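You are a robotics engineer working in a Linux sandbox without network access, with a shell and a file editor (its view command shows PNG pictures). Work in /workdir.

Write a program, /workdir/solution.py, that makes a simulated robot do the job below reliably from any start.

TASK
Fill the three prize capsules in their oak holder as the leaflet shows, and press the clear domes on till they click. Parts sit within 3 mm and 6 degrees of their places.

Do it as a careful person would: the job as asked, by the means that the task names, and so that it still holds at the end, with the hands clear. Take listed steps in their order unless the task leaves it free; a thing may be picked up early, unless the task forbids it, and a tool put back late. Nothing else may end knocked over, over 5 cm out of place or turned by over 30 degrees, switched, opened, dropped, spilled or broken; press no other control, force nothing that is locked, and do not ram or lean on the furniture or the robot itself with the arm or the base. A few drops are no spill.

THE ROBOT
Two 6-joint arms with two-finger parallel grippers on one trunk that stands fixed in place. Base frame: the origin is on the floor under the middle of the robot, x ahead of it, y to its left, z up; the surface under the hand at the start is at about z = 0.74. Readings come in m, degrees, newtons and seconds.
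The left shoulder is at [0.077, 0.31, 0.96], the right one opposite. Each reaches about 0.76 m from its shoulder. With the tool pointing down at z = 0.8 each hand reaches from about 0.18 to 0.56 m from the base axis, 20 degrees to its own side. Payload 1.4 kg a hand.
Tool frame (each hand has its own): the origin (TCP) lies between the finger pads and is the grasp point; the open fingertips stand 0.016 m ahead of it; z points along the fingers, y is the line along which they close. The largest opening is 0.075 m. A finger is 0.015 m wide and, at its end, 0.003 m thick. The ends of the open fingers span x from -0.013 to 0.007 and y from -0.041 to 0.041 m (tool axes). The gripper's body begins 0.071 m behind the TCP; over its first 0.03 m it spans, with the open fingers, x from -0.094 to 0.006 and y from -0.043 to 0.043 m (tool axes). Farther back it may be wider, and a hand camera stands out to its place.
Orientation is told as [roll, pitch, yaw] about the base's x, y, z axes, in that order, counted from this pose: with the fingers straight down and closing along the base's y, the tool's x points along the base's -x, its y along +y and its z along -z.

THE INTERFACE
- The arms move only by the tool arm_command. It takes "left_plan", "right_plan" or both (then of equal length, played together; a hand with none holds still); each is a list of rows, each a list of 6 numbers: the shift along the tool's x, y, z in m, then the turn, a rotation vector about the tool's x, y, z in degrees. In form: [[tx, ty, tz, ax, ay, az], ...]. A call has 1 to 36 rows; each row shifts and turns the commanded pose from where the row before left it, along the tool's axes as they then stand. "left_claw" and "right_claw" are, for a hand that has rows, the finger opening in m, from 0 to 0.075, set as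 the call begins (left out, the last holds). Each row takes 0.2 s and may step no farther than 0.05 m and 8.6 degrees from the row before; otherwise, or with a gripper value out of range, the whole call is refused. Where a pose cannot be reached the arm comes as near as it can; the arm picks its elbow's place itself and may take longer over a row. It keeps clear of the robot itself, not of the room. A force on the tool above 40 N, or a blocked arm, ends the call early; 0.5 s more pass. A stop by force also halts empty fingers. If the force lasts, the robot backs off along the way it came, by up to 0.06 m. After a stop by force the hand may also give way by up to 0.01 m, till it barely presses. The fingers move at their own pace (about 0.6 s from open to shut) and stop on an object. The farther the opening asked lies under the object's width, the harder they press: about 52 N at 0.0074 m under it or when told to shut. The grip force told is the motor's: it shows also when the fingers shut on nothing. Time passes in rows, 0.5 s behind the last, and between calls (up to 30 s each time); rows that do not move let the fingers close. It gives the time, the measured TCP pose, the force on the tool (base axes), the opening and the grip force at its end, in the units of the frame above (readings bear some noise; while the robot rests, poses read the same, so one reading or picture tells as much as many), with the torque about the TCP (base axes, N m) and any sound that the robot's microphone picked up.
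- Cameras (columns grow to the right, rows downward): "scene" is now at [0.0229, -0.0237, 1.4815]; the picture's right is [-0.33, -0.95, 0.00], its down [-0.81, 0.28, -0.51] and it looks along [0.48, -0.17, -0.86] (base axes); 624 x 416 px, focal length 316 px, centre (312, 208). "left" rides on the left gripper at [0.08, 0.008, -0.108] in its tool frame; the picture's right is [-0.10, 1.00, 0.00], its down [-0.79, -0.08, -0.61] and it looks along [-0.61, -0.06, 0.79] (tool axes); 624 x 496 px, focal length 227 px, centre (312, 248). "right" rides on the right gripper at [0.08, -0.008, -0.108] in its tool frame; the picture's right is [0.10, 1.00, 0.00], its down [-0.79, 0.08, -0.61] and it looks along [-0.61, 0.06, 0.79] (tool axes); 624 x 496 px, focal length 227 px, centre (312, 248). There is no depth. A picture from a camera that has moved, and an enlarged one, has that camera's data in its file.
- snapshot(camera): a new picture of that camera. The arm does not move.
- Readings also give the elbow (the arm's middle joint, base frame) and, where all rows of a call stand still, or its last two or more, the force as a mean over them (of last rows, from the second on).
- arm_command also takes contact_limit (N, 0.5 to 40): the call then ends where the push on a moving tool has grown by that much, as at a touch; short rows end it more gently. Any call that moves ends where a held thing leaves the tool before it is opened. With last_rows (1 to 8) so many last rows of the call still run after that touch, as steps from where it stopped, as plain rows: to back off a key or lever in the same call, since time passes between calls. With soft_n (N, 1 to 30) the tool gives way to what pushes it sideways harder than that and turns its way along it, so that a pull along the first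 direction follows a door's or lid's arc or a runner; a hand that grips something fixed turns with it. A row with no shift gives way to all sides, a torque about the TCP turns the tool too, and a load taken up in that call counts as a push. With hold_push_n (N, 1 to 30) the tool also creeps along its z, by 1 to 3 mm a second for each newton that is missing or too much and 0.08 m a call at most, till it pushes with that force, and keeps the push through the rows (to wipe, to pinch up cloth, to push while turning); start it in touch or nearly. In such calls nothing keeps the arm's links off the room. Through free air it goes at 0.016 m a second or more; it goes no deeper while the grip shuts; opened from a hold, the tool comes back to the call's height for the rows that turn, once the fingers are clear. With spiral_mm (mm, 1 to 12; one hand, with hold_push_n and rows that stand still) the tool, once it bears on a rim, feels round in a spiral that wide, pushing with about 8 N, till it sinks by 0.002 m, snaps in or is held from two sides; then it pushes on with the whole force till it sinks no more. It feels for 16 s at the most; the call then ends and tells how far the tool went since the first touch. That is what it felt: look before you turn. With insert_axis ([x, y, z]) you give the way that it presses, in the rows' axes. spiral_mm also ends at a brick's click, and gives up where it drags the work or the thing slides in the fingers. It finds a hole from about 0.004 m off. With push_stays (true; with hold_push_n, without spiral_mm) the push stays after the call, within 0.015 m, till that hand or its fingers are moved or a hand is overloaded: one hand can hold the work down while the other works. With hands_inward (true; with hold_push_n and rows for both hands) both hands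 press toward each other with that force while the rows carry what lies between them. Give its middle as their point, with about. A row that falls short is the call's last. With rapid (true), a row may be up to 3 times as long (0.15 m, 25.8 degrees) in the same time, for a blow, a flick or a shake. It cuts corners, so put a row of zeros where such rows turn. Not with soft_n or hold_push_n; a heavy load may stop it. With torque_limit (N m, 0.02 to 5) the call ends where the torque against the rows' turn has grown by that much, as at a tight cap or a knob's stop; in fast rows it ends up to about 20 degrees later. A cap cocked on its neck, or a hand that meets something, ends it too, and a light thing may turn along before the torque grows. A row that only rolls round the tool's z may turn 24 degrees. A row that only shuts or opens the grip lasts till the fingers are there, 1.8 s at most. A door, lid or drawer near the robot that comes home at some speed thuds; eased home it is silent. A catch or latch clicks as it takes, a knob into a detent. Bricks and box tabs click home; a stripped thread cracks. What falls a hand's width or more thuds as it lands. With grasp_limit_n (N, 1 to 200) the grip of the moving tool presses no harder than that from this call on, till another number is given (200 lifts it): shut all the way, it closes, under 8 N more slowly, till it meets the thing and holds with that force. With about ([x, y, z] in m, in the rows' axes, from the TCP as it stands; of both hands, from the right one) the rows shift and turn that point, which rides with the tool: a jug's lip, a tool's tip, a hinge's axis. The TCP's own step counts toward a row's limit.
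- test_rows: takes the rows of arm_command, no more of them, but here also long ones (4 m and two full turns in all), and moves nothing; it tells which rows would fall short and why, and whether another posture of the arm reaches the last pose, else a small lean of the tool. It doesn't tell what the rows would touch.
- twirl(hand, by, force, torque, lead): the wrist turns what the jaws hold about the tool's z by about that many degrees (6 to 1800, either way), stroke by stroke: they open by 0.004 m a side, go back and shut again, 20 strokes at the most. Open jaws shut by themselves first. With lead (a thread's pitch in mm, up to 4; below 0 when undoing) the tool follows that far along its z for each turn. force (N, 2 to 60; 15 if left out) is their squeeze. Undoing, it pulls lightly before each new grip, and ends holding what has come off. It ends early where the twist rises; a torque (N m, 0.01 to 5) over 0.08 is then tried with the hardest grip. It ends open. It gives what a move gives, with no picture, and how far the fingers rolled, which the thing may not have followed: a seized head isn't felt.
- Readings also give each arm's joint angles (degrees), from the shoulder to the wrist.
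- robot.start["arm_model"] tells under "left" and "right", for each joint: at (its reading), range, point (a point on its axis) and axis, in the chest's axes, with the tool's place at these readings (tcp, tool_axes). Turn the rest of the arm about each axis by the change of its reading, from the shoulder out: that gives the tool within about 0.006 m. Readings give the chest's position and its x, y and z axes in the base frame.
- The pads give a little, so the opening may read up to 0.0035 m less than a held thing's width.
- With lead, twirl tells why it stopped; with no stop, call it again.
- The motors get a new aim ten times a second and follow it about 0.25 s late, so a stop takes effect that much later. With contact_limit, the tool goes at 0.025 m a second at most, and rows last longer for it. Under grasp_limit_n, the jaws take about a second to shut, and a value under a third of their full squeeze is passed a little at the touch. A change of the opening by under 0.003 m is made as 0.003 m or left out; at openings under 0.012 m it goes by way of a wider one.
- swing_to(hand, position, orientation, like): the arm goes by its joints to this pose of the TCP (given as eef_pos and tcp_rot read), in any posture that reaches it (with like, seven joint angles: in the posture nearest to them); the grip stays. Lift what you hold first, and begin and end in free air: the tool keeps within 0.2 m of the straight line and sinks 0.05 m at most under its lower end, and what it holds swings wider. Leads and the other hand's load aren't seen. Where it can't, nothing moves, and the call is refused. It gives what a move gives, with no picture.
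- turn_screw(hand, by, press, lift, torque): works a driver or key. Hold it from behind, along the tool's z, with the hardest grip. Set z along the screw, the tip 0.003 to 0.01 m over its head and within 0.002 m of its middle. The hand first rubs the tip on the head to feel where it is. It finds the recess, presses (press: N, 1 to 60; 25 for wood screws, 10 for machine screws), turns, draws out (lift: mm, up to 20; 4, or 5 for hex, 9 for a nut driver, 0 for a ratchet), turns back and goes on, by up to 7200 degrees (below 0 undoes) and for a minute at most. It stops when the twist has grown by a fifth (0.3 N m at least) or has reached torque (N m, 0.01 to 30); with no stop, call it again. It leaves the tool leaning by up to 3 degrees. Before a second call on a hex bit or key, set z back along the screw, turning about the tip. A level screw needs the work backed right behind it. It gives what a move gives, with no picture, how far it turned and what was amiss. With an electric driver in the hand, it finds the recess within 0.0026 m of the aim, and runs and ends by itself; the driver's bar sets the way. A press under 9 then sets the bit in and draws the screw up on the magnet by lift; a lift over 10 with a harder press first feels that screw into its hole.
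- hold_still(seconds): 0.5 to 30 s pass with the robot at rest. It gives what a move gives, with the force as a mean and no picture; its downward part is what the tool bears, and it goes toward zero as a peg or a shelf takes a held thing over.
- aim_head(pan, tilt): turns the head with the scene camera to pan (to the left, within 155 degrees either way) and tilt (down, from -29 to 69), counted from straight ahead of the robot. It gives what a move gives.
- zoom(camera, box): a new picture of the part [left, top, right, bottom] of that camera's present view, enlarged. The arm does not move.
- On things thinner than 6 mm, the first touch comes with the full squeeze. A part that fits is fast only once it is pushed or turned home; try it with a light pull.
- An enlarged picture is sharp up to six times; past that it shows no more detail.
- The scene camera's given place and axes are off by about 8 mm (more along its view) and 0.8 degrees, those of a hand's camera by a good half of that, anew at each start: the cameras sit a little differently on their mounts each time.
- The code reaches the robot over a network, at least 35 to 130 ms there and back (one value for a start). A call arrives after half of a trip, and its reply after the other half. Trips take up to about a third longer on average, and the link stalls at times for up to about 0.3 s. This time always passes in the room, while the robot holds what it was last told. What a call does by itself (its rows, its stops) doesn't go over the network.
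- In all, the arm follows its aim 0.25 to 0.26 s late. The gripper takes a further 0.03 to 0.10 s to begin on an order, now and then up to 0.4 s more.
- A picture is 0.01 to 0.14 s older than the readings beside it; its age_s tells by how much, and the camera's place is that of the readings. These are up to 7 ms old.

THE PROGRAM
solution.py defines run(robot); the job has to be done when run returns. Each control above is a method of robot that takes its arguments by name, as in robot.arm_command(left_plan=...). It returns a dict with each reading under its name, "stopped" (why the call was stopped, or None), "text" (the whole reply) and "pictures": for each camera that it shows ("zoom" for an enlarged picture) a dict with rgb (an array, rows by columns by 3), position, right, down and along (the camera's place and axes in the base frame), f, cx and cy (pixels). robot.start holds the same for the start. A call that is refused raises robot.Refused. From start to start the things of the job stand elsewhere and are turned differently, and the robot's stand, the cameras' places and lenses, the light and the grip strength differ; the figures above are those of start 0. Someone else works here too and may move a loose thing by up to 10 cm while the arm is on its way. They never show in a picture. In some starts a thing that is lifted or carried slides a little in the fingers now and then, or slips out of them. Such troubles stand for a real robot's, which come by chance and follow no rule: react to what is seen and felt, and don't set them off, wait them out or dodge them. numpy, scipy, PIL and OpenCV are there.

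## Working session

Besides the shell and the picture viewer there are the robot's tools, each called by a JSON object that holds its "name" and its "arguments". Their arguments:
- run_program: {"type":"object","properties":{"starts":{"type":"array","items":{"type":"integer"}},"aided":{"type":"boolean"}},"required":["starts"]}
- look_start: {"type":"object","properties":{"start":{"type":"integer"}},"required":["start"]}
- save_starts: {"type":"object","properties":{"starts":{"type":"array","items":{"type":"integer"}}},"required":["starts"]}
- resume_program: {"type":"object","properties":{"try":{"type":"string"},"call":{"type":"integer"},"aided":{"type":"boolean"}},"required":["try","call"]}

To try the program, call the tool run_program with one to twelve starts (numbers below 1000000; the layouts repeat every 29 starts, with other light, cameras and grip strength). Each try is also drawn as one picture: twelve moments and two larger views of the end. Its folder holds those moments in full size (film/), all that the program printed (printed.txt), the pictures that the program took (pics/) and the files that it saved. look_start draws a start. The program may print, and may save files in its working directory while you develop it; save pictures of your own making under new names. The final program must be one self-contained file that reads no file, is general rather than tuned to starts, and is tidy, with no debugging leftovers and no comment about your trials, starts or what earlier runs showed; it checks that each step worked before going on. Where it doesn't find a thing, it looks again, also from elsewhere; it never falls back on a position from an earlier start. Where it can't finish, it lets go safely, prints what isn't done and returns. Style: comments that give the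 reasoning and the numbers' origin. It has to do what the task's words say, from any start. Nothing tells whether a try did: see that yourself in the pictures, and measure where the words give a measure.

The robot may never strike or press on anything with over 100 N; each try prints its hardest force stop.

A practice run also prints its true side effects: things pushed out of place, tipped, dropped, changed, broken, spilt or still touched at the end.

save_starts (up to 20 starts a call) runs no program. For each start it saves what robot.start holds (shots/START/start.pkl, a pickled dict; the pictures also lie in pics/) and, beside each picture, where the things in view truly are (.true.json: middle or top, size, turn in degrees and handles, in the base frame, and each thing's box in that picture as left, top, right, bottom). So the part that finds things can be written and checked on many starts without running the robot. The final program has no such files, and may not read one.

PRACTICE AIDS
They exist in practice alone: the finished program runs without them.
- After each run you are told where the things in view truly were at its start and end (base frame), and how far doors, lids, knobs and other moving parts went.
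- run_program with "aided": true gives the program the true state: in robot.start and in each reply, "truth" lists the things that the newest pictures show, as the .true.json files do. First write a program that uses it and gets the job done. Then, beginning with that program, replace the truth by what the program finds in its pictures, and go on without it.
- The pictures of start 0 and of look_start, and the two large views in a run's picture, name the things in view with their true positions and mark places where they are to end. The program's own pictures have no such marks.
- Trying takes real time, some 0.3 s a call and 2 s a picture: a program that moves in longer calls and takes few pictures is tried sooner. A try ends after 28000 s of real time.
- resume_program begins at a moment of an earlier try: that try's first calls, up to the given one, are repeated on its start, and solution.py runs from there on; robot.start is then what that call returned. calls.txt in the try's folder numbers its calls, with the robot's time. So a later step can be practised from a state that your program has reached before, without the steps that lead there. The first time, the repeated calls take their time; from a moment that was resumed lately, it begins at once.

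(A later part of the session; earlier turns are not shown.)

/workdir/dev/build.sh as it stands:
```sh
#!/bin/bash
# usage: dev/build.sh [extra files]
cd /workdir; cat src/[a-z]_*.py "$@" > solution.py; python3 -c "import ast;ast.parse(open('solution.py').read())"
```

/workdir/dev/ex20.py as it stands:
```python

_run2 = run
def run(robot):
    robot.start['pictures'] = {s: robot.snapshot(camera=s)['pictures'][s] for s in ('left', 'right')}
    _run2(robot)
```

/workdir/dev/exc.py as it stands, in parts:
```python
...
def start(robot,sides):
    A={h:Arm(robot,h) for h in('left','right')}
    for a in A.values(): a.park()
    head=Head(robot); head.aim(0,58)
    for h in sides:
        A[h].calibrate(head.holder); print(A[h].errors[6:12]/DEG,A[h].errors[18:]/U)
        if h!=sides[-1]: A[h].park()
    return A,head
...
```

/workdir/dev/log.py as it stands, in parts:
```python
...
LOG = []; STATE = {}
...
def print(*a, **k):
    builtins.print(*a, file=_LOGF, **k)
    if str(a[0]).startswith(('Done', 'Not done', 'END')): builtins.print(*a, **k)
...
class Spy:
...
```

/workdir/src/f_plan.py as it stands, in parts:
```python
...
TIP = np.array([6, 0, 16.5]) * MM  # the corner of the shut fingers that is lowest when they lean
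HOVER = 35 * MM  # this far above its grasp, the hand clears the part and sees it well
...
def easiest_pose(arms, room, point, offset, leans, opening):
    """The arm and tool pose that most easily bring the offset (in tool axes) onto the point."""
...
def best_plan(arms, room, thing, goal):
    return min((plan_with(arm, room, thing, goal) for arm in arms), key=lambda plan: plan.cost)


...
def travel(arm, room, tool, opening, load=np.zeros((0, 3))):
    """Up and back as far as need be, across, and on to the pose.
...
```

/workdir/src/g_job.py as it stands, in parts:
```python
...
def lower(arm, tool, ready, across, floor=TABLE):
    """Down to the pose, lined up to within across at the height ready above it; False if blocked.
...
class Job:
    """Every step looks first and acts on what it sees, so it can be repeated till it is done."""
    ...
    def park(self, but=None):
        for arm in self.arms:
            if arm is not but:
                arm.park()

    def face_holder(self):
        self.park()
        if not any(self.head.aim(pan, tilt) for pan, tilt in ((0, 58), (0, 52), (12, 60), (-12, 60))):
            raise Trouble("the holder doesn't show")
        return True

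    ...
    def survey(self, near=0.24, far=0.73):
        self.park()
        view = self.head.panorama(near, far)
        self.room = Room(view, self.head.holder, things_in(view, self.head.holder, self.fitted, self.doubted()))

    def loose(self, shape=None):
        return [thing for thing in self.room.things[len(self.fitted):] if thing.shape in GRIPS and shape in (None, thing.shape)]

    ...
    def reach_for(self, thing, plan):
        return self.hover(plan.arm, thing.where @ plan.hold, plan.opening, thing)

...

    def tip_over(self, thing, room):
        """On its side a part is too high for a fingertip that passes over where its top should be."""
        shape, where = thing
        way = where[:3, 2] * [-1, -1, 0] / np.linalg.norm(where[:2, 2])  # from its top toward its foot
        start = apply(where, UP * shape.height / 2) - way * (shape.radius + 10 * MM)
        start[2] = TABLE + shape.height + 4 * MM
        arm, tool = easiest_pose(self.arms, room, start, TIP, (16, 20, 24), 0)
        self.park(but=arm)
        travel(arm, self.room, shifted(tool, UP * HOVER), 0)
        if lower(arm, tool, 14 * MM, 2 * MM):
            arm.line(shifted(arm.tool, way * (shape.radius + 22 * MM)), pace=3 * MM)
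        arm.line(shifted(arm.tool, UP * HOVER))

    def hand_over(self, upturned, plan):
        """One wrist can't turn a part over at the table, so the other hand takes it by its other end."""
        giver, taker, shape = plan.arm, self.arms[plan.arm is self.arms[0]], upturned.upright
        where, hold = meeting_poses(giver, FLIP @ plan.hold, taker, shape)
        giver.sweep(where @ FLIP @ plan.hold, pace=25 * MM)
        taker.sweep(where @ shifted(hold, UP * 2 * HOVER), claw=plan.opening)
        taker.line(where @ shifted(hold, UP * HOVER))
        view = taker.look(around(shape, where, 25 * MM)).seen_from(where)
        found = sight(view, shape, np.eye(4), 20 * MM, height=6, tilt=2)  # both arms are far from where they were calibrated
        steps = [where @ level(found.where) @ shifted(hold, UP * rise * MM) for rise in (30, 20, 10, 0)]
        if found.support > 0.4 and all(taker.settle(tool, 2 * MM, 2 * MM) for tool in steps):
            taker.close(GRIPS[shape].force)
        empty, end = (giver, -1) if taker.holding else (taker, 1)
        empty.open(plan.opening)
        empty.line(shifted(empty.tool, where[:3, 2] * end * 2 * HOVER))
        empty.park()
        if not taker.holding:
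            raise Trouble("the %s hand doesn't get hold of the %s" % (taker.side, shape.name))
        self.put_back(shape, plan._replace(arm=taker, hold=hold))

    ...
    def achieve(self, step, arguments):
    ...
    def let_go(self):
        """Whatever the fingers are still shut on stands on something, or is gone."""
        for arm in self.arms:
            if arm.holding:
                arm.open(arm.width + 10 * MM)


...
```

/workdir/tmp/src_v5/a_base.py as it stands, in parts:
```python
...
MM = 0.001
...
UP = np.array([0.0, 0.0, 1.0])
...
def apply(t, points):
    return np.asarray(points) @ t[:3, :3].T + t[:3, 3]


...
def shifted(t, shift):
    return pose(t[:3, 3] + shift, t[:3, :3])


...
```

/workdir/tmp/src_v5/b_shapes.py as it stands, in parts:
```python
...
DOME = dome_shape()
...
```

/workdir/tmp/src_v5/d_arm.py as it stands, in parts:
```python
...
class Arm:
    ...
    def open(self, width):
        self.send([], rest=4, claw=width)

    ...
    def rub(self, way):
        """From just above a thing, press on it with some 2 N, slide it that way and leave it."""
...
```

{"name": "resume_program", "arguments": {"try": "051_start3", "call": 654, "aided": true}}

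```text
start 3: the program ran to its end; ended at 2925 s after 817 calls; force stops 0; side effects: none; picture: runs/061_start3/film.png
truly, at the start (base frame, m): capsule cup middle [0.342, 0.296, 0.754], turned -42.0 degrees; puffy star charm middle [0.531, -0.028, 0.746], turned 28.0 degrees; capsule cup middle [0.454, 0.291, 0.754], turned 119.0 degrees; puffy heart charm middle [0.357, 0.004, 0.746], turned 118.0 degrees; capsule cup middle [0.535, 0.244, 0.754], turned 60.0 degrees; puffy flower charm middle [0.34, 0.089, 0.746], turned 54.0 degrees; capsule dome middle [0.566, 0.118, 0.754], turned -143.0 degrees; capsule dome middle [0.502, -0.204, 0.754], turned 42.0 degrees; capsule dome middle [0.521, -0.094, 0.754], turned 71.0 degrees; dispenser tube middle [0.505, 0.445, 0.781], turned -90.0 degrees; gumball bead middle [0.425, 0.495, 0.764], turned -90.0 degrees; gumball bead middle [0.425, 0.545, 0.764], turned -90.0 degrees; bead rest middle [0.425, 0.545, 0.747], turned -90.0 degrees; puffy butterfly charm middle [0.551, 0.04, 0.746], turned -78.0 degrees; dispenser lid middle [0.505, 0.52, 0.746], turned -90.0 degrees; gumball bead middle [0.425, 0.595, 0.764], turned -90.0 degrees
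truly, at the end (base frame, m): capsule cup middle [0.461, 0.145, 0.765], turned 24.0 degrees; puffy star charm middle [0.462, 0.144, 0.76], turned -90.0 degrees; capsule cup middle [0.46, 0.07, 0.765], turned 115.0 degrees; puffy heart charm middle [0.46, 0.07, 0.76], turned -90.0 degrees; capsule cup middle [0.46, -0.005, 0.765], turned 18.0 degrees; puffy flower charm middle [0.46, -0.005, 0.76], turned -89.0 degrees; capsule dome middle [0.461, 0.145, 0.787], turned 175.0 degrees; capsule dome middle [0.46, 0.07, 0.787], turned -50.0 degrees; capsule dome middle [0.46, -0.005, 0.787], turned -27.0 degrees; gumball bead middle [0.425, 0.545, 0.764], turned -90.0 degrees; gumball bead middle [0.425, 0.495, 0.764], turned -90.0 degrees; gumball bead middle [0.425, 0.595, 0.764], turned -90.0 degrees; bead rest middle [0.425, 0.545, 0.747], turned -90.0 degrees; dispenser tube middle [0.505, 0.445, 0.781], turned -90.0 degrees; dispenser lid middle [0.505, 0.52, 0.746], turned -90.0 degrees; catch cup middle [0.505, 0.595, 0.749], turned -90.0 degrees
Done: three capsules are filled and clicked shut.
END calls 815 t 2924.9 cpu 124
```

```bash
cd /workdir; export OMP_NUM_THREADS=1 OPENBLAS_NUM_THREADS=1; grep -A400 "== fit_charm star" runs/060_start1/log.txt | grep -E "close_up ->|sight_on_side|Trying|settle|hover/sight" | cut -c1-170 | head -40
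```

```text
   close_up -> yaw -126.8 TRUTH [0.258, 0.087, 0.75] yaw -39 tilt 90
   [50] reach_for/hover/sight star sup 0.34 vis 1.00 off [ -5.  -15.3  -1.2  -0.1   0.   -2. ] at [260.   69.3 738.8] yaw -128.7
   [51] hover/set_right/sight_on_side star sup 0.92 vis 1.00 off [ -2.2 -11.9  -0.6 -12.4   4.1 -38.9] at [268.8  72.6 750.4] yaw -128.6
   settle -> True n 0 miss [-0.3 -1.3 -0.8 -0.   0.   0.1] F [-0.1, -0.8, 1.1]
   settle -> True n 1 miss [ 0.7  0.2 -1.2 -0.2  0.2 -0.1] F [-0.3, -0.5, 0.2]
Trying again: the star had to be set upright
   close_up -> yaw -160.8 TRUTH [0.272, 0.074, 0.75] yaw -51 tilt 90
   [54] reach_for/hover/sight star sup 0.37 vis 1.00 off [-11.2 -14.6  -0.3  -0.   -0.1  16. ] at [272.6  57.9 739.7] yaw -144.8
   [55] hover/set_right/sight_on_side star sup 0.91 vis 1.00 off [-15.5  -4.2  -0.9  -6.7 -13.2 128. ] at [274.3  68.3 750.1] yaw 38.2
   settle -> True n 1 miss [-0.4  0.  -0.2  0.1  0.1 -0.1] F [0.0, -0.2, -0.2]
   settle -> True n 1 miss [ 0.1  0.1  0.3  0.2  0.1 -0.1] F [-0.4, 0.1, 0.5]
Trying again: the star had to be set upright
   close_up -> yaw 84.8 TRUTH [0.261, 0.089, 0.75] yaw -47 tilt 90
   [58] reach_for/hover/sight star sup 0.42 vis 1.00 off [ 0.6 -4.7  0.6  0.   0.1  3.3] at [267.1  74.8 740.6] yaw 88.0
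   [59] hover/set_right/sight_on_side star sup 0.88 vis 1.00 off [ -9.1   4.2   0.3  -5.4 -13.9 131.8] at [263.3  83.7 751.3] yaw 43.2
   settle -> True n 1 miss [-0.   0.8  0.6  0.1  0.1  0.2] F [0.3, -0.2, 0.1]
   settle -> True n 2 miss [ 0.2 -0.9  1.  -0.2 -0.3 -0.2] F [0.8, 0.3, -1.1]
Trying again: the star had to be set upright
   close_up -> yaw -92.0 TRUTH [0.247, 0.103, 0.75] yaw -40 tilt 90
   [62] reach_for/hover/sight star sup 0.40 vis 1.00 off [  2.1 -15.   -0.4   0.   -0.   -9.8] at [251.8  84.  739.6] yaw -101.7
   [63] hover/set_right/sight_on_side star sup 0.93 vis 1.00 off [ -6.9  -2.2  -0.7  -5.7 -14.1 140.3] at [248.8  96.8 750.3] yaw 50.1
   settle -> True n 1 miss [-0.1  0.3  0.   0.2  0.1 -0.3] F [0.5, -0.6, -0.5]
   settle -> True n 2 miss [-0.3 -0.1  0.3 -0.1  0.1  0. ] F [0.4, -0.1, 0.5]
Trying again: the star had to be set upright
   close_up -> yaw -157.3 TRUTH [0.233, 0.116, 0.75] yaw -36 tilt 90
   [66] reach_for/hover/sight star sup 0.38 vis 1.00 off [-4.7 -9.2 -2.   0.  -0.1  9.1] at [238.6 104.9 738. ] yaw -148.3
   [67] hover/set_right/sight_on_side star sup 0.91 vis 1.00 off [-15.3  -4.8  -0.9  -5.4 -14.3 143.7] at [234.  109.3 750.2] yaw 53.5
   settle -> True n 1 miss [-0.2  0.5  0.2 -0.   0.1 -0.2] F [-0.1, 0.7, 0.2]
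   settle -> True n 1 miss [ 0.2 -0.  -0.5 -0.1 -0.1  0.2] F [-0.3, -0.2, 0.1]
Trying again: the star had to be set upright
   close_up -> yaw 32.5 TRUTH [0.217, 0.129, 0.75] yaw -32 tilt 90
   [70] reach_for/hover/sight star sup 0.42 vis 1.00 off [ -1.5  -2.2  -0.4   0.    0.1 -10.8] at [222.  115.6 739.6] yaw 21.7
   [71] hover/set_right/sight_on_side star sup 0.89 vis 1.00 off [ -3.9  -3.4  -1.1  -6.1   0.1 -32.9] at [225.6 114.4 749.9] yaw -120.0
Trying again: no hand gets there
   close_up -> yaw 98.9 TRUTH [0.217, 0.129, 0.75] yaw -32 tilt 90
Trying again: no hand gets at the star
   close_up -> yaw 31.6 TRUTH [0.217, 0.129, 0.75] yaw -32 tilt 90
   [76] reach_for/hover/sight star sup 0.31 vis 1.00 off [-15.6 -16.7   1.3   0.1   0.   -2.8] at [207.9 101.5 741.3] yaw 28.8
   [77] hover/set_right/sight_on_side star sup 0.89 vis 1.00 off [ -3.4  -3.6  -0.8 -11.8   3.7 -32.3] at [226.1 114.6 750.2] yaw -122.7
Trying again: no hand gets there
```

```bash
cd /workdir; python3 - <<'E'
p='src/g_job.py'; s=open(p).read()
a=s.index("    def tip_over(self"); b=s.index("    def hand_over(")
s=s[:a]+'''    def tip_over(self, thing, room):
        """Pushed, a part on its side only slides; it tips when its foot's upper edge is pressed and drawn."""
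        shape, where = thing
        way = where[:3, 2] * [-1, -1, 0] / np.linalg.norm(where[:2, 2])  # from its top toward its foot
        points = apply(where, shape.points)
        edge = points[(points @ (UP + 0.8 * way)).argmax()]
        arm, tool = easiest_pose(self.arms, room, edge + (3 * UP - 2 * way) * MM, TIP, (24, 28, 32), 0)
        self.park(but=arm)
        travel(arm, self.room, shifted(tool, UP * HOVER), 0)
        lower(arm, tool, 14 * MM, 1 * MM)
        arm.rub(way * 1.2 * shape.radius)

'''+s[b:]
open(p,'w').write(s)
E
cat > dev/ex21.py <<'E'

def run(robot):
    robot = Spy(robot)
    robot.start['pictures'] = {s: robot.snapshot(camera=s)['pictures'][s] for s in ('left', 'right')}
    job = Job(robot); job.face_holder()
    def tilts(): return [(t['name'].split()[-2:], t['centre'][:2], t['tilt']) for t in robot.snapshot(camera='scene')['truth'] if ('capsule' in t['name'] or 'charm' in t['name']) and 5 < t['tilt'] < 175]
    try:
        for arm in job.arms: job.achieve(job.calibrate, (arm,))
        T = tilts(); builtins.print(T)
        for k in range(3):
            if not T: break
            try:
                job.survey(); t = min(job.loose(), key=lambda t: np.linalg.norm(t.where[:2, 3] - T[0][1]))
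                job.reach_for(t, best_plan(job.arms, job.room, t, t.where))
            except Trouble as e: print('Trying again', e); builtins.print(e); job.let_go()
            job.park(); T = tilts(); builtins.print(T)
    finally: pickle.dump(LOG, open('log.pkl', 'wb'))
E
dev/build.sh dev/log.py dev/ex21.py
```

```text
(no output)
```

{"name": "resume_program", "arguments": {"try": "051_start1", "call": 653, "aided": true}}

```text
start 1: the program ran to its end; ended at 1505 s after 74 calls; force stops 0; side effects: none; picture: runs/062_start1/film.png
truly, at the start (base frame, m): capsule cup middle [0.278, 0.215, 0.754], turned 48.0 degrees; puffy star charm middle [0.59, 0.282, 0.746], turned 76.0 degrees; capsule cup middle [0.422, 0.224, 0.754], turned 36.0 degrees; puffy heart charm middle [0.385, -0.135, 0.746], turned 124.0 degrees; capsule cup middle [0.571, 0.404, 0.754], turned -153.0 degrees; puffy flower charm middle [0.473, 0.36, 0.746], turned 7.0 degrees; capsule dome middle [0.339, 0.066, 0.754], turned 111.0 degrees; capsule dome middle [0.563, -0.272, 0.754], turned -7.0 degrees; capsule dome middle [0.538, -0.083, 0.754], turned -39.0 degrees; dispenser tube middle [0.505, 0.445, 0.781], turned -90.0 degrees; gumball bead middle [0.425, 0.495, 0.764], turned -90.0 degrees; gumball bead middle [0.425, 0.545, 0.764], turned -90.0 degrees; bead rest middle [0.425, 0.545, 0.747], turned -90.0 degrees; dispenser lid middle [0.505, 0.52, 0.746], turned -90.0 degrees; puffy butterfly charm middle [0.551, 0.04, 0.746], turned -78.0 degrees; gumball bead middle [0.425, 0.595, 0.764], turned -90.0 degrees
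truly, at the end (base frame, m): capsule cup middle [0.37, -0.01, 0.754], turned 12.0 degrees; puffy star charm middle [0.265, 0.082, 0.746], turned -54.0 degrees; capsule cup middle [0.311, 0.171, 0.754], turned -11.0 degrees; puffy heart charm middle [0.363, -0.131, 0.746], turned -71.0 degrees; capsule cup middle [0.397, 0.117, 0.754], turned -35.0 degrees; puffy flower charm middle [0.267, -0.127, 0.746], turned -91.0 degrees; capsule dome middle [0.358, 0.069, 0.754], turned 111.0 degrees; capsule dome middle [0.297, 0.005, 0.754], turned -57.0 degrees; capsule dome middle [0.289, -0.038, 0.754], turned 83.0 degrees; gumball bead middle [0.425, 0.545, 0.764], turned -90.0 degrees; gumball bead middle [0.425, 0.495, 0.764], turned -90.0 degrees; gumball bead middle [0.425, 0.595, 0.764], turned -90.0 degrees; bead rest middle [0.425, 0.545, 0.747], turned -90.0 degrees; dispenser tube middle [0.505, 0.445, 0.781], turned -90.0 degrees; dispenser lid middle [0.505, 0.52, 0.746], turned -90.0 degrees; catch cup middle [0.505, 0.595, 0.749], turned -90.0 degrees
[(['star', 'charm'], [0.258, 0.087], 90)]
the star had to be set upright
[]
```

{"name": "resume_program", "arguments": {"try": "051_start3", "call": 654, "aided": true}}

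```text
start 3: the program ran to its end; ended at 1512 s after 79 calls; force stops 0; side effects: none; picture: runs/063_start3/film.png
truly, at the start (base frame, m): capsule cup middle [0.342, 0.296, 0.754], turned -42.0 degrees; puffy star charm middle [0.531, -0.028, 0.746], turned 28.0 degrees; capsule cup middle [0.454, 0.291, 0.754], turned 119.0 degrees; puffy heart charm middle [0.357, 0.004, 0.746], turned 118.0 degrees; capsule cup middle [0.535, 0.244, 0.754], turned 60.0 degrees; puffy flower charm middle [0.34, 0.089, 0.746], turned 54.0 degrees; capsule dome middle [0.566, 0.118, 0.754], turned -143.0 degrees; capsule dome middle [0.502, -0.204, 0.754], turned 42.0 degrees; capsule dome middle [0.521, -0.094, 0.754], turned 71.0 degrees; dispenser tube middle [0.505, 0.445, 0.781], turned -90.0 degrees; gumball bead middle [0.425, 0.495, 0.764], turned -90.0 degrees; gumball bead middle [0.425, 0.545, 0.764], turned -90.0 degrees; bead rest middle [0.425, 0.545, 0.747], turned -90.0 degrees; puffy butterfly charm middle [0.551, 0.04, 0.746], turned -78.0 degrees; dispenser lid middle [0.505, 0.52, 0.746], turned -90.0 degrees; gumball bead middle [0.425, 0.595, 0.764], turned -90.0 degrees
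truly, at the end (base frame, m): capsule cup middle [0.345, 0.036, 0.754], turned -100.0 degrees; puffy star charm middle [0.457, -0.127, 0.746], turned -97.0 degrees; capsule cup middle [0.283, 0.015, 0.754], turned 65.0 degrees; puffy heart charm middle [0.386, -0.02, 0.746], turned -89.0 degrees; capsule cup middle [0.321, 0.125, 0.754], turned -87.0 degrees; puffy flower charm middle [0.466, -0.391, 0.746], turned -176.0 degrees; capsule dome middle [0.337, -0.15, 0.754], turned 138.0 degrees; capsule dome middle [0.294, -0.048, 0.754], turned -38.0 degrees; capsule dome middle [0.339, -0.091, 0.754], turned -84.0 degrees; gumball bead middle [0.425, 0.545, 0.764], turned -90.0 degrees; gumball bead middle [0.425, 0.495, 0.764], turned -90.0 degrees; gumball bead middle [0.425, 0.595, 0.764], turned -90.0 degrees; bead rest middle [0.425, 0.545, 0.747], turned -90.0 degrees; dispenser tube middle [0.505, 0.445, 0.781], turned -90.0 degrees; dispenser lid middle [0.505, 0.52, 0.746], turned -90.0 degrees; catch cup middle [0.505, 0.595, 0.749], turned -90.0 degrees
[(['capsule', 'cup'], [0.284, 0.03], 72)]
the green cup had to be set upright
[]
```

```bash
cd /workdir; cat runs/05[0-2]_*/log.txt runs/04*/log.txt 2>/dev/null | grep "charm_in" | grep -o "tilt [0-9]*" | sort | uniq -c; grep "== fit_dome" runs/058_start113/log.txt runs/058_start111/log.txt | cut -c1-120
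cat > dev/ex22.py <<'E'

_line_up = Job.line_up
OFF = {}
def line_up(j, shape, plan, hold, rise):
    hold, goal = _line_up(j, shape, plan, hold, rise)
    key = round(plan.goal[1, 3], 2)
    if shape is DOME and key not in OFF:
        OFF[key] = np.array([[2.5, 0, 0], [0, 3.5, 0], [-3.5, -3.5, 0]][len(OFF) % 3]) * MM
        print('FORCED OFF', OFF[key] / MM); goal = shifted(goal, OFF[key])
    return hold, goal
Job.line_up = line_up
E
dev/build.sh dev/log.py dev/ex22.py dev/ex20.py
```

```text
    501 tilt 0
     11 tilt 180
      1 tilt 44
      1 tilt 47
     28 tilt 90
runs/058_start113/log.txt:achieve == fit_dome star pink cup   (call 389, t 751, cpu 81)
runs/058_start113/log.txt:achieve == fit_dome heart green cup   (call 453, t 873, cpu 90)
runs/058_start113/log.txt:achieve == fit_dome flower blue cup   (call 512, t 989, cpu 100)
runs/058_start111/log.txt:achieve == fit_dome star pink cup   (call 457, t 815, cpu 73)
runs/058_start111/log.txt:achieve == fit_dome heart green cup   (call 515, t 925, cpu 82)
runs/058_start111/log.txt:achieve == fit_dome flower blue cup   (call 576, t 1045, cpu 91)
```

```bash
cd /workdir; grep "charm_in.*tilt 180" runs/05[0-2]_*/log.txt runs/04*/log.txt | cut -c1-170
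```

```text
runs/049_start29/log.txt:   [20] charm_in hand: rel cup [-1.2 -3.9] yaw 114.0 TRUTH [0.509, 0.042, 0.76] yaw -66 tilt 180 cup [0.51, 0.044, 0.765] ya
runs/049_start29/log.txt:   [24] charm_in hand: rel cup [1.4 0.9] yaw 112.0 TRUTH [0.512, 0.047, 0.76] yaw -68 tilt 180 cup [0.511, 0.045, 0.765] y
runs/049_start29/log.txt:   [28] charm_in hand: rel cup [0.7 1.1] yaw 112.0 TRUTH [0.511, 0.047, 0.76] yaw -68 tilt 180 cup [0.511, 0.045, 0.765] y
runs/049_start29/log.txt:   [32] charm_in hand: rel cup [-0.6  1.1] yaw 112.0 TRUTH [0.51, 0.047, 0.76] yaw -68 tilt 180 cup [0.511, 0.045, 0.765] y
runs/049_start29/log.txt:   [36] charm_in hand: rel cup [-1.1  1.2] yaw 112.0 TRUTH [0.509, 0.047, 0.76] yaw -68 tilt 180 cup [0.511, 0.045, 0.765] y
runs/049_start29/log.txt:   [40] charm_in hand: rel cup [0.4 0.5] yaw 112.0 TRUTH [0.511, 0.047, 0.76] yaw -68 tilt 180 cup [0.511, 0.045, 0.765] y
runs/049_start29/log.txt:   [44] charm_in hand: rel cup [ 1.3 -1.3] yaw 36.0 TRUTH [0.513, 0.045, 0.76] yaw 216 tilt 180 cup [0.511, 0.045, 0.765] y
runs/049_start29/log.txt:   [48] charm_in hand: rel cup [-0.9  0. ] yaw 36.0 TRUTH [0.511, 0.046, 0.76] yaw 216 tilt 180 cup [0.511, 0.045, 0.765] y
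runs/049_start29/log.txt:   [52] charm_in hand: rel cup [0.1 0. ] yaw 3.0 TRUTH [0.511, 0.046, 0.76] yaw 183 tilt 180 cup [0.51, 0.046, 0.765] ya
runs/049_start29/log.txt:   [56] charm_in hand: rel cup [0.1 0.2] yaw 0.0 TRUTH [0.512, 0.046, 0.76] yaw 180 tilt 180 cup [0.51, 0.045, 0.765] ya
runs/049_start29/log.txt:   [58] charm_in head: rel cup [0.6 0.1] yaw -0.0 TRUTH [0.512, 0.046, 0.76] yaw 180 tilt 180 cup [0.51, 0.045, 0.765] ya
```

{"name": "resume_program", "arguments": {"try": "058_start113", "call": 389, "aided": true}}

```text
start 113: the program ran to its end; ended at 1939 s after 738 calls; force stops 0; side effects: none; picture: runs/064_start113/film.png
truly, at the start (base frame, m): capsule cup middle [0.57, 0.242, 0.754], turned 72.0 degrees; puffy star charm middle [0.652, 0.075, 0.746], turned 63.0 degrees; capsule cup middle [0.37, 0.153, 0.754], turned -79.0 degrees; puffy heart charm middle [0.621, -0.225, 0.746], turned -75.0 degrees; capsule cup middle [0.422, 0.26, 0.754], turned 54.0 degrees; puffy flower charm middle [0.551, 0.16, 0.746], turned 122.0 degrees; capsule dome middle [0.462, -0.143, 0.754], turned -119.0 degrees; capsule dome middle [0.399, -0.334, 0.754], turned 51.0 degrees; capsule dome middle [0.586, -0.073, 0.754], turned -180.0 degrees; gumball bead middle [0.475, 0.445, 0.764], turned -90.0 degrees; gumball bead middle [0.475, 0.495, 0.764], turned -90.0 degrees; bead rest middle [0.475, 0.495, 0.747], turned -90.0 degrees; dispenser lid middle [0.555, 0.47, 0.746], turned -90.0 degrees; gumball bead middle [0.475, 0.545, 0.764], turned -90.0 degrees; puffy butterfly charm middle [0.601, -0.01, 0.746], turned -78.0 degrees; catch cup middle [0.555, 0.545, 0.749], turned -90.0 degrees
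truly, at the end (base frame, m): capsule cup middle [0.51, 0.095, 0.765], turned -15.0 degrees; puffy star charm middle [0.511, 0.095, 0.76], turned -90.0 degrees; capsule cup middle [0.51, 0.02, 0.765], turned -98.0 degrees; puffy heart charm middle [0.51, 0.02, 0.76], turned -90.0 degrees; capsule cup middle [0.51, -0.055, 0.765], turned 113.0 degrees; puffy flower charm middle [0.511, -0.053, 0.76], turned -91.0 degrees; capsule dome middle [0.462, -0.143, 0.754], turned -119.0 degrees; capsule dome middle [0.399, -0.334, 0.754], turned 51.0 degrees; capsule dome middle [0.586, -0.073, 0.754], turned -180.0 degrees; gumball bead middle [0.475, 0.495, 0.764], turned -90.0 degrees; bead rest middle [0.475, 0.495, 0.747], turned -90.0 degrees; dispenser tube middle [0.555, 0.395, 0.781], turned -90.0 degrees; dispenser lid middle [0.555, 0.47, 0.746], turned -90.0 degrees; catch cup middle [0.555, 0.545, 0.749], turned -90.0 degrees
Not done: the right arm calibrated, and what comes after it.
END calls 736 t 1938.9 cpu 144
```

```bash
cd /workdir; cut -c1-190 runs/064_start113/log.txt | sed -n 1,48p; grep -E "calibrate" runs/058_start113/log.txt | cut -c1-190
```

```text
achieve == face_holder   (call 0, t 0, cpu 1)
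   [0] face_holder/<genexpr>/aim holder sup 0.60 vis 1.00 off [ 0.3 -8.9 -2.   0.3 -1.6  0.3] at [510.3  16.1 738. ] yaw 0.3
   [1] face_holder/<genexpr>/aim holder sup 0.58 vis 1.00 off [-1.8 -3.8 -2.4  0.2 -1.4  0.1] at [508.2  16.2 737.6] yaw 0.1
   [2] face_holder/<genexpr>/aim holder sup 0.64 vis 1.00 off [-13.7   4.7  19.6  -0.1   0.9  -0. ] at [496.3  19.7 759.6] yaw -0.0
achieve == calibrate   (call 14, t 764, cpu 4)
   survey -> pink(495,91) blue(496,-57) green(496,16) dome(572,-77) dome(383,-334) tube(540,388) dome(446,-146)
   [3] calibrate/calibrate/see_fingers fingertips sup 0.98 vis 1.00 off [-2.6 -1.3 -3.9  0.  -0.1 -0.3] at [-2.6 -1.3 -3.9] yaw -0.3
   [4] achieve/calibrate/calibrate holder sup 0.65 vis 1.00 off [14.7 -7.   7.4 -1.3 -0.6 -0.4] at [511.   12.7 747.4] yaw -0.5
   [5] achieve/calibrate/calibrate holder sup 0.65 vis 1.00 off [20.9 -7.7  7.  -1.  -1.7 -0. ] at [517.2  12.  747. ] yaw -0.1
   [6] achieve/calibrate/calibrate holder sup 0.61 vis 1.00 off [13.3 -3.7  6.5 -1.2  0.9 -0.5] at [509.6  16.1 746.5] yaw -0.6
   [7] achieve/calibrate/calibrate holder sup 0.68 vis 1.00 off [ 16.1 -10.1   6.9  -1.   -1.4   0. ] at [512.3   9.6 746.9] yaw 0.0
   [8] achieve/calibrate/calibrate holder sup 0.57 vis 1.00 off [ 17.1 -11.3   3.4  -1.   -1.3   0.1] at [513.4   8.4 743.4] yaw 0.1
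   [9] achieve/calibrate/calibrate holder sup 0.66 vis 1.00 off [16.9 -1.9  4.3 -0.8 -0.2 -0.2] at [513.2  17.8 744.3] yaw -0.3
   [10] achieve/calibrate/calibrate holder sup 0.65 vis 1.00 off [18.2 -6.3  6.6 -0.9 -1.3 -0.3] at [514.5  13.4 746.6] yaw -0.3
   [11] achieve/calibrate/calibrate holder sup 0.71 vis 1.00 off [ 14.7 -13.1   4.6  -1.6  -1.2  -0. ] at [510.9   6.7 744.6] yaw -0.1
   [12] achieve/calibrate/calibrate holder sup 0.66 vis 1.00 off [19.  -5.5  4.  -0.7 -1.7 -0. ] at [515.2  14.3 744. ] yaw -0.1
   [13] achieve/calibrate/calibrate holder sup 0.71 vis 1.00 off [16.9 -9.4  6.  -1.  -1.6 -0. ] at [513.1  10.3 746. ] yaw -0.1
   [14] achieve/calibrate/calibrate holder sup 0.60 vis 1.00 off [ 25.7 -15.9  -5.8   2.   -3.5   1.4] at [522.    3.8 734.2] yaw 1.3
   [15] achieve/calibrate/calibrate holder sup 0.70 vis 1.00 off [17.9 -9.9  7.5 -1.1 -1.5 -0.2] at [514.2   9.9 747.5] yaw -0.2
Trying again: the left hand's camera doesn't make out the holder or its fingers
   survey -> pink(495,91) blue(496,-57) green(496,16) dome(572,-77) dome(383,-334) tube(540,388) dome(446,-146)
   [16] calibrate/calibrate/see_fingers fingertips sup 0.99 vis 1.00 off [-2.6 -1.2 -3.9  0.1 -0.1 -0.2] at [-2.6 -1.2 -3.9] yaw -0.2
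   [17] achieve/calibrate/calibrate holder sup 0.63 vis 1.00 off [14.8 -6.8  7.6 -1.2 -0.6 -0.5] at [511.1  12.9 747.6] yaw -0.5
   [18] achieve/calibrate/calibrate holder sup 0.66 vis 1.00 off [30.7 -8.9 -2.  -0.1 -4.4  0.6] at [526.9  10.8 738. ] yaw 0.6
   [19] achieve/calibrate/calibrate holder sup 0.62 vis 1.00 off [13.3 -3.6  6.3 -1.3  0.8 -0.6] at [509.5  16.1 746.3] yaw -0.7
   [20] achieve/calibrate/calibrate holder sup 0.71 vis 1.00 off [ 25.5 -17.3   1.5  -0.6  -2.7   0.5] at [521.7   2.4 741.5] yaw 0.5
   [21] achieve/calibrate/calibrate holder sup 0.63 vis 1.00 off [ 17.2 -11.2   3.6  -1.   -1.3   0.1] at [513.5   8.6 743.6] yaw 0.0
   [22] achieve/calibrate/calibrate holder sup 0.61 vis 1.00 off [25.9 -5.2 -8.1 -0.8 -7.5 -0.2] at [522.2  14.6 731.9] yaw -0.2
   [23] achieve/calibrate/calibrate holder sup 0.63 vis 1.00 off [19.4 -7.6  5.3 -0.7 -1.7 -0.2] at [515.7  12.1 745.3] yaw -0.3
   [24] achieve/calibrate/calibrate holder sup 0.70 vis 1.00 off [ 14.8 -13.3   4.8  -1.5  -1.2   0.1] at [511.1   6.5 744.8] yaw 0.1
   [25] achieve/calibrate/calibrate holder sup 0.64 vis 1.00 off [16.8 -1.6  6.5 -0.6 -0.6 -0. ] at [513.   18.2 746.5] yaw -0.1
   [26] achieve/calibrate/calibrate holder sup 0.68 vis 1.00 off [17.4 -8.8  5.8 -1.  -1.7 -0.1] at [513.7  10.9 745.8] yaw -0.1
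   [27] achieve/calibrate/calibrate holder sup 0.70 vis 1.00 off [16.  -2.   7.4 -0.9  0.1 -0.2] at [512.3  17.7 747.4] yaw -0.3
   [28] achieve/calibrate/calibrate holder sup 0.71 vis 1.00 off [18.3 -9.7  7.7 -1.1 -1.6 -0.3] at [514.5  10.1 747.7] yaw -0.3
Trying again: the left hand's camera doesn't make out the holder or its fingers
   survey -> pink(495,91) blue(496,-57) green(496,16) dome(572,-77) dome(383,-334) tube(540,388) dome(446,-146)
   [29] calibrate/calibrate/see_fingers fingertips sup 0.98 vis 1.00 off [-2.6 -1.3 -3.9  0.  -0.1 -0.3] at [-2.6 -1.3 -3.9] yaw -0.3
   [30] achieve/calibrate/calibrate holder sup 0.63 vis 1.00 off [14.6 -6.8  7.8 -1.2 -0.5 -0.4] at [510.8  13.  747.8] yaw -0.5
   [31] achieve/calibrate/calibrate holder sup 0.60 vis 1.00 off [17.7  4.2  9.8 -1.2 -0.9 -0.3] at [513.9  23.9 749.8] yaw -0.3
   [32] achieve/calibrate/calibrate holder sup 0.63 vis 1.00 off [13.2 -3.7  6.3 -1.2  0.9 -0.6] at [509.4  16.  746.3] yaw -0.7
   [33] achieve/calibrate/calibrate holder sup 0.69 vis 1.00 off [ 16.  -10.1   7.   -0.9  -1.4   0. ] at [512.3   9.6 747. ] yaw -0.0
   [34] achieve/calibrate/calibrate holder sup 0.65 vis 1.00 off [ 17.2 -11.5   3.3  -1.   -1.3   0. ] at [513.4   8.2 743.3] yaw -0.0
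   [35] achieve/calibrate/calibrate holder sup 0.64 vis 1.00 off [23.9 -2.3 -4.9 -0.7 -5.6 -0.1] at [520.2  17.5 735.1] yaw -0.1
   [36] achieve/calibrate/calibrate holder sup 0.65 vis 1.00 off [19.  -7.5  5.3 -0.7 -1.5 -0.3] at [515.3  12.2 745.3] yaw -0.3
   [37] achieve/calibrate/calibrate holder sup 0.74 vis 1.00 off [ 14.9 -13.2   4.5  -1.4  -1.2   0.2] at [511.2   6.6 744.5] yaw 0.1
   [38] achieve/calibrate/calibrate holder sup 0.65 vis 1.00 off [17.5 -2.2  5.7 -0.9 -1.1 -0.2] at [513.7  17.5 745.7] yaw -0.3
   [39] achieve/calibrate/calibrate holder sup 0.72 vis 1.00 off [16.8 -9.   5.9 -0.9 -1.7  0. ] at [513.1  10.7 745.9] yaw -0.0
   [40] achieve/calibrate/calibrate holder sup 0.65 vis 1.00 off [16.  -2.2  7.3 -1.   0.  -0.4] at [512.3  17.5 747.3] yaw -0.4
achieve == calibrate   (call 6, t 9, cpu 2)
   [1] calibrate/calibrate/see_fingers fingertips sup 0.98 vis 1.00 off [-2.7 -0.9 -4.   0.1 -0.1 -0.2] at [-2.7 -0.9 -4. ] yaw -0.2
   [2] achieve/calibrate/calibrate holder sup 1.00 vis 1.00 off [14.3 -8.9  4.3 -1.1 -1.4 -0.3] at [513.9   9.6 744.3] yaw -0.3
   [3] achieve/calibrate/calibrate holder sup 0.96 vis 1.00 off [ 1.6  0.9 -1.  -0.   0.   0.3] at [501.1  19.4 739. ] yaw 0.3
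   [4] achieve/calibrate/calibrate holder sup 0.98 vis 1.00 off [ 0.6 -0.2  1.4  0.   0.1  0.2] at [500.1  18.2 741.4] yaw 0.2
   [5] achieve/calibrate/calibrate holder sup 0.97 vis 1.00 off [ 1.   1.7 -0.1 -0.   0.2  0.1] at [500.6  20.1 739.9] yaw 0.1
   [6] achieve/calibrate/calibrate holder sup 1.00 vis 1.00 off [ 0.   0.5  0.9  0.1 -0.2  0. ] at [499.6  19.  740.9] yaw 0.0
achieve == calibrate   (call 25, t 41, cpu 7)
   [7] calibrate/calibrate/see_fingers fingertips sup 0.96 vis 1.00 off [-5.2  0.5  6.2 -0.2 -0.1  0.3] at [-5.2  0.5  6.2] yaw 0.3
   [8] achieve/calibrate/calibrate holder sup 1.00 vis 1.00 off [14.4 20.1 10.2  2.8 -2.7  0.3] at [514.   38.6 750.2] yaw 0.2
   [9] achieve/calibrate/calibrate holder sup 0.99 vis 1.00 off [ 2.2 -1.  -0.8  0.2  0.2  0. ] at [501.7  17.4 739.2] yaw 0.0
   [10] achieve/calibrate/calibrate holder sup 1.00 vis 1.00 off [-0.2  1.6 -0.1  0.  -0.1  0.1] at [499.4  20.1 739.9] yaw 0.1
   [11] achieve/calibrate/calibrate holder sup 1.00 vis 1.00 off [ 0.1  1.4  3.   0.2 -0.2 -0.1] at [499.7  19.8 743. ] yaw -0.1
   [12] achieve/calibrate/calibrate holder sup 1.00 vis 1.00 off [ 1.1 -1.3  0.6 -0.   0.  -0.2] at [500.6  17.1 740.6] yaw -0.2
```

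```bash
cd /workdir; dev/build.sh dev/log.py dev/ex22.py
```

```text
(no output)
```

{"name": "run_program", "arguments": {"starts": [113,111], "aided": true}}

```text
start 113: the program ran to its end; ended at 1865 s after 958 calls; force stops 0; side effects: none; picture: runs/065_start113/film.png
truly, at the start (base frame, m): capsule cup middle [0.57, 0.242, 0.754], turned 72.0 degrees; puffy star charm middle [0.652, 0.075, 0.746], turned 63.0 degrees; capsule cup middle [0.37, 0.153, 0.754], turned -79.0 degrees; puffy heart charm middle [0.621, -0.225, 0.746], turned -75.0 degrees; capsule cup middle [0.422, 0.26, 0.754], turned 54.0 degrees; puffy flower charm middle [0.551, 0.16, 0.746], turned 122.0 degrees; capsule dome middle [0.462, -0.143, 0.754], turned -119.0 degrees; capsule dome middle [0.399, -0.334, 0.754], turned 51.0 degrees; capsule dome middle [0.586, -0.073, 0.754], turned -180.0 degrees; gumball bead middle [0.475, 0.445, 0.764], turned -90.0 degrees; gumball bead middle [0.475, 0.495, 0.764], turned -90.0 degrees; bead rest middle [0.475, 0.495, 0.747], turned -90.0 degrees; dispenser lid middle [0.555, 0.47, 0.746], turned -90.0 degrees; gumball bead middle [0.475, 0.545, 0.764], turned -90.0 degrees; puffy butterfly charm middle [0.601, -0.01, 0.746], turned -78.0 degrees; catch cup middle [0.555, 0.545, 0.749], turned -90.0 degrees
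truly, at the end (base frame, m): capsule cup middle [0.51, 0.094, 0.765], turned -15.0 degrees; puffy star charm middle [0.512, 0.095, 0.76], turned -89.0 degrees; capsule cup middle [0.511, 0.019, 0.765], turned -94.0 degrees; puffy heart charm middle [0.509, 0.021, 0.76], turned -92.0 degrees; capsule cup middle [0.511, -0.054, 0.765], turned 93.0 degrees; puffy flower charm middle [0.509, -0.052, 0.76], turned -110.0 degrees; capsule dome middle [0.511, 0.019, 0.787], turned -106.0 degrees; capsule dome middle [0.495, -0.062, 0.784], turned 60.0 degrees; capsule dome middle [0.51, 0.094, 0.787], turned -154.0 degrees; gumball bead middle [0.475, 0.545, 0.764], turned -90.0 degrees; gumball bead middle [0.475, 0.495, 0.764], turned -90.0 degrees; gumball bead middle [0.475, 0.445, 0.764], turned -90.0 degrees; bead rest middle [0.475, 0.495, 0.747], turned -90.0 degrees; dispenser tube middle [0.555, 0.395, 0.781], turned -90.0 degrees; catch cup middle [0.555, 0.545, 0.749], turned -90.0 degrees; dispenser lid middle [0.555, 0.47, 0.746], turned -90.0 degrees
Not done: a dome clicked on the blue cup, and what comes after it.
END calls 958 t 1865.2 cpu 137

start 111: the program ran to its end; ended at 1351 s after 759 calls; force stops 0; side effects: none; picture: runs/065_start111/film.png
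truly, at the start (base frame, m): capsule cup middle [0.505, 0.352, 0.754], turned 139.0 degrees; puffy star charm middle [0.607, 0.18, 0.746], turned -168.0 degrees; capsule cup middle [0.387, 0.04, 0.754], turned 42.0 degrees; puffy heart charm middle [0.527, 0.033, 0.746], turned -132.0 degrees; capsule cup middle [0.316, 0.143, 0.754], turned -69.0 degrees; puffy flower charm middle [0.602, 0.223, 0.746], turned -179.0 degrees; capsule dome middle [0.421, -0.193, 0.754], turned -164.0 degrees; capsule dome middle [0.315, 0.008, 0.754], turned 176.0 degrees; capsule dome middle [0.501, -0.207, 0.754], turned -29.0 degrees; puffy butterfly charm middle [0.551, 0.09, 0.746], turned -78.0 degrees
truly, at the end (base frame, m): capsule cup middle [0.46, 0.194, 0.765], turned 150.0 degrees; puffy star charm middle [0.459, 0.194, 0.76], turned -74.0 degrees; capsule cup middle [0.459, 0.119, 0.765], turned 55.0 degrees; puffy heart charm middle [0.456, 0.12, 0.76], turned -83.0 degrees; capsule cup middle [0.46, 0.044, 0.765], turned -59.0 degrees; puffy flower charm middle [0.461, 0.042, 0.76], turned -99.0 degrees; capsule dome middle [0.46, 0.044, 0.787], turned -143.0 degrees; capsule dome middle [0.46, 0.194, 0.787], turned -158.0 degrees; capsule dome middle [0.459, 0.119, 0.787], turned 22.0 degrees; gumball bead middle [0.425, 0.545, 0.764], turned -90.0 degrees; gumball bead middle [0.425, 0.595, 0.764], turned -90.0 degrees; bead rest middle [0.425, 0.595, 0.747], turned -90.0 degrees; gumball bead middle [0.425, 0.645, 0.764], turned -90.0 degrees; dispenser tube middle [0.505, 0.495, 0.781], turned -90.0 degrees; dispenser lid middle [0.505, 0.57, 0.746], turned -90.0 degrees; catch cup middle [0.505, 0.645, 0.749], turned -90.0 degrees
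Done: three capsules are filled and clicked shut.
END calls 759 t 1350.6 cpu 100
```

```bash
cd /workdir; for r in runs/065_*; do echo $r; grep -A500 "== fit_dome star" $r/log.txt | grep -E "FORCED|covered|press ->|Trying|!!|close ->|== fit|settle -> False" | cut -c1-150; done
```

```text
runs/065_start111
achieve == fit_dome star pink cup   (call 566, t 981, cpu 73)
   covered -> False TRUTH [0.315, 0.008, 0.754] yaw 266 tilt 0
   close -> width 42.5
FORCED OFF [2.5 0.  0. ]
   covered -> True TRUTH [0.459, 0.194, 0.788] yaw -69 tilt 0
   close -> width 43.2
   !! call 620 arm_command None ['heard: snap']
   press -> n 6 clicked 1
   covered -> True TRUTH [0.46, 0.194, 0.787] yaw -68 tilt 0
achieve == fit_dome heart green cup   (call 626, t 1093, cpu 80)
   covered -> False TRUTH [0.46, 0.194, 0.787] yaw -68 tilt 0
Trying again: the dome isn't where the head saw it
   covered -> False TRUTH [0.46, 0.194, 0.787] yaw -68 tilt 0
   close -> width 43.2
FORCED OFF [0.  3.5 0. ]
   covered -> True TRUTH [0.46, 0.118, 0.788] yaw 112 tilt 0
   close -> width 42.5
   !! call 689 arm_command None ['heard: snap']
   press -> n 6 clicked 1
   covered -> True TRUTH [0.459, 0.119, 0.787] yaw 112 tilt 0
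achieve == fit_dome flower blue cup   (call 695, t 1228, cpu 92)
   covered -> False TRUTH [0.459, 0.119, 0.787] yaw 112 tilt 0
   close -> width 43.5
FORCED OFF [-3.5 -3.5  0. ]
   covered -> True TRUTH [0.461, 0.045, 0.788] yaw -55 tilt 0
   close -> width 43.2
   !! call 753 arm_command None ['heard: snap']
   press -> n 6 clicked 1
   covered -> True TRUTH [0.46, 0.044, 0.787] yaw -53 tilt 0
runs/065_start113
achieve == fit_dome star pink cup   (call 485, t 915, cpu 81)
   covered -> False TRUTH [0.586, -0.073, 0.754] yaw -90 tilt 0
   close -> width 42.2
FORCED OFF [2.5 0.  0. ]
   covered -> True TRUTH [0.51, 0.094, 0.788] yaw -64 tilt 0
   close -> width 42.9
   !! call 540 arm_command None ['heard: snap']
   press -> n 6 clicked 1
   covered -> True TRUTH [0.51, 0.094, 0.787] yaw -64 tilt 0
achieve == fit_dome heart green cup   (call 546, t 1031, cpu 89)
   covered -> False TRUTH [0.51, 0.094, 0.787] yaw -64 tilt 0
   close -> width 42.9
FORCED OFF [0.  3.5 0. ]
   covered -> True TRUTH [0.511, 0.02, 0.788] yaw -13 tilt 0
   close -> width 42.2
   !! call 592 arm_command None ['heard: snap']
   press -> n 5 clicked 1
   covered -> True TRUTH [0.511, 0.019, 0.787] yaw -16 tilt 0
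achieve == fit_dome flower blue cup   (call 599, t 1136, cpu 98)
   covered -> False TRUTH [0.511, 0.019, 0.787] yaw -16 tilt 0
   close -> width 43.6
FORCED OFF [-3.5 -3.5  0. ]
   covered -> True TRUTH [0.497, -0.064, 0.784] yaw 185 tilt 36
   close -> width 41.6
   press -> n 9 clicked 0
   covered -> True TRUTH [0.498, -0.064, 0.784] yaw 180 tilt 38
   close -> width 42.2
   press -> n 9 clicked 0
Trying again: the right arm doesn't reach
   covered -> True TRUTH [0.497, -0.064, 0.784] yaw 176 tilt 37
   close -> width 42.2
   !! call 727 arm_command stopped in row 8 (right hand): the arm was blocked (hand on something outside); the commanded pose is now the measured one 
   press -> n 8 clicked 0
Trying again: the right arm doesn't reach
   covered -> True TRUTH [0.499, -0.066, 0.785] yaw 173 tilt 37
   close -> width 43.6
   press -> n 9 clicked 0
Trying again: the blue cup doesn't show in its hole
   covered -> True TRUTH [0.499, -0.065, 0.785] yaw 169 tilt 38
   close -> width 41.9
   !! call 790 arm_command stopped in row 7 (right hand): the arm was blocked (hand on something outside); the commanded pose is now the measured one 
   press -> n 8 clicked 0
Trying again: the right arm doesn't reach
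   covered -> True TRUTH [0.497, -0.064, 0.785] yaw 168 tilt 37
   close -> width 39.9
   !! call 821 arm_command stopped in row 8 (right hand): the arm was blocked; the commanded pose is now the measured one ['stopped in row 8 (right ha
   press -> n 8 clicked 0
   covered -> True TRUTH [0.495, -0.066, 0.784] yaw 157 tilt 35
   close -> width 38.3
Trying again: the fingers are 38 mm apart, which isn't the dome
   covered -> True TRUTH [0.494, -0.064, 0.784] yaw 156 tilt 35
   close -> width 39.6
   !! call 872 arm_command stopped in row 7 (right hand): the arm was blocked; the commanded pose is now the measured one ['stopped in row 7 (right ha
   press -> n 8 clicked 0
Trying again: the dome isn't in the hand as it should be
   covered -> True TRUTH [0.495, -0.068, 0.784] yaw 150 tilt 37
   close -> width 38.6
Trying again: the fingers are 39 mm apart, which isn't the dome
   covered -> True TRUTH [0.494, -0.064, 0.784] yaw 152 tilt 35
   close -> width 39.3
Trying again: the fingers are 39 mm apart, which isn't the dome
   covered -> True TRUTH [0.495, -0.062, 0.784] yaw 151 tilt 36
   close -> width 40.9
   press -> n 9 clicked 0
Trying again: the right arm doesn't reach
```

```bash
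cd /workdir; ls runs/065_start113/pics | wc -l; ls runs/065_start113/pics | tail -5; grep -A12 "FORCED OFF \[-3.5" runs/065_start113/log.txt | cut -c1-180; ls runs/065_start113/pics/*.png | sed 's/.*\///' | tr '\n' ' ' | tail -c 1800; cat runs/065_start113/pics/$(ls runs/065_start113/pics | grep json | tail -1) | head -c 600
```

```text
424
988_zoom.png
989_zoom.json
989_zoom.png
992_zoom.json
992_zoom.png
FORCED OFF [-3.5 -3.5  0. ]
   settle -> True n 8 miss [ 0.1  0.3  0.  -0.   0.1 -0. ] F [-0.4, -0.2, 0.4]
   covered -> True TRUTH [0.497, -0.064, 0.784] yaw 185 tilt 36
   survey -> tube(543,393)
   [165] reach_for/hover/see_holder holder sup 1.00 vis 0.47 off [-0.4  0.9 -0.3 -0.1  0.1  0.1] at [499.2  19.3 739.7] yaw 0.0
   settle -> True n 1 miss [ 1.  -0.1  1.7  0.  -0.3 -0.2] F [-0.9, -0.5, -0.4]
   settle -> True n 1 miss [-0.1 -0.3 -1.2 -0.1  0.1 -0. ] F [0.1, 0.5, 0.2]
   settle -> True n 0 miss [-0.1 -0.3 -1.2 -0.1  0.1 -0. ] F [0.1, 0.5, 0.2]
   close -> width 41.6
   press -> n 9 clicked 0
   settle -> True n 4 miss [-0.2 -0.4 -0.5 -0.  -0.  -0.2] F [0.4, -0.1, 0.2]
   [166] g/line_up/in_hand dome sup 0.35 vis 0.89 off [ 3.1  0.  -7.5 -1.2 -2.8 -0. ] at [ 3.1  0.  -7.5] yaw -29.0
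   [167] g/line_up/in_hand dome sup 0.42 vis 0.81 off [-0.5 -0.2  2.8 -0.7 -1.2 -0. ] at [-0.5 -0.2  2.8] yaw -29.3
m.png 279_zoom.png 280_zoom.png 281_zoom.png 282_zoom.png 283_zoom.png 284_zoom.png 287_zoom.png 300_zoom.png 301_zoom.png 305_zoom.png 314_zoom.png 315_zoom.png 319_zoom.png 320_zoom.png 323_zoom.png 349_zoom.png 350_zoom.png 353_zoom.png 373_zoom.png 374_zoom.png 377_zoom.png 401_zoom.png 402_zoom.png 406_zoom.png 424_zoom.png 425_zoom.png 429_zoom.png 442_zoom.png 443_zoom.png 448_zoom.png 449_zoom.png 450_zoom.png 451_zoom.png 452_zoom.png 453_zoom.png 456_zoom.png 469_zoom.png 470_zoom.png 473_zoom.png 480_zoom.png 481_zoom.png 484_zoom.png 485_zoom.png 488_zoom.png 509_zoom.png 510_zoom.png 514_zoom.png 531_zoom.png 532_zoom.png 535_zoom.png 536_zoom.png 537_zoom.png 538_zoom.png 539_zoom.png 540_zoom.png 545_zoom.png 555_zoom.png 556_zoom.png 563_zoom.png 575_zoom.png 576_zoom.png 577_zoom.png 580_zoom.png 599_zoom.png 600_zoom.png 601_zoom.png 602_zoom.png 603_zoom.png 604_zoom.png 607_zoom.png 617_zoom.png 618_zoom.png 621_zoom.png 629_zoom.png 630_zoom.png 631_zoom.png 636_zoom.png 653_zoom.png 654_zoom.png 655_zoom.png 656_zoom.png 657_zoom.png 658_zoom.png 661_zoom.png 671_zoom.png 672_zoom.png 675_zoom.png 689_zoom.png 690_zoom.png 691_zoom.png 694_zoom.png 717_zoom.png 733_zoom.png 734_zoom.png 735_zoom.png 738_zoom.png 761_zoom.png 765_zoom.png 766_zoom.png 767_zoom.png 771_zoom.png 791_zoom.png 795_zoom.png 796_zoom.png 797_zoom.png 800_zoom.png 822_zoom.png 826_zoom.png 827_zoom.png 828_zoom.png 831_zoom.png 856_zoom.png 860_zoom.png 861_zoom.png 862_zoom.png 865_zoom.png 889_zoom.png 897_zoom.png 898_zoom.png 899_zoom.png 902_zoom.png 912_zoom.png 913_zoom.png 914_zoom.png 917_zoom.png 940_zoom.png 944_zoom.png 945_zoom.png 946_zoom.png 949_zoom.png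 966_zoom.png 967_zoom.png 968_zoom.png 972_zoom.png 987_zoom.png 988_zoom.png 989_zoom.png 992_zoom.png {"position": [0.4083, -0.1119, 0.9037], "right": [-0.5552, 0.8313, -0.0294], "down": [0.3891, 0.2908, 0.874], "along": [0.7352, 0.4738, -0.4849], "f": 542.5, "cx": 186.9, "cy": 440.4, "age_s": 0.083}
```

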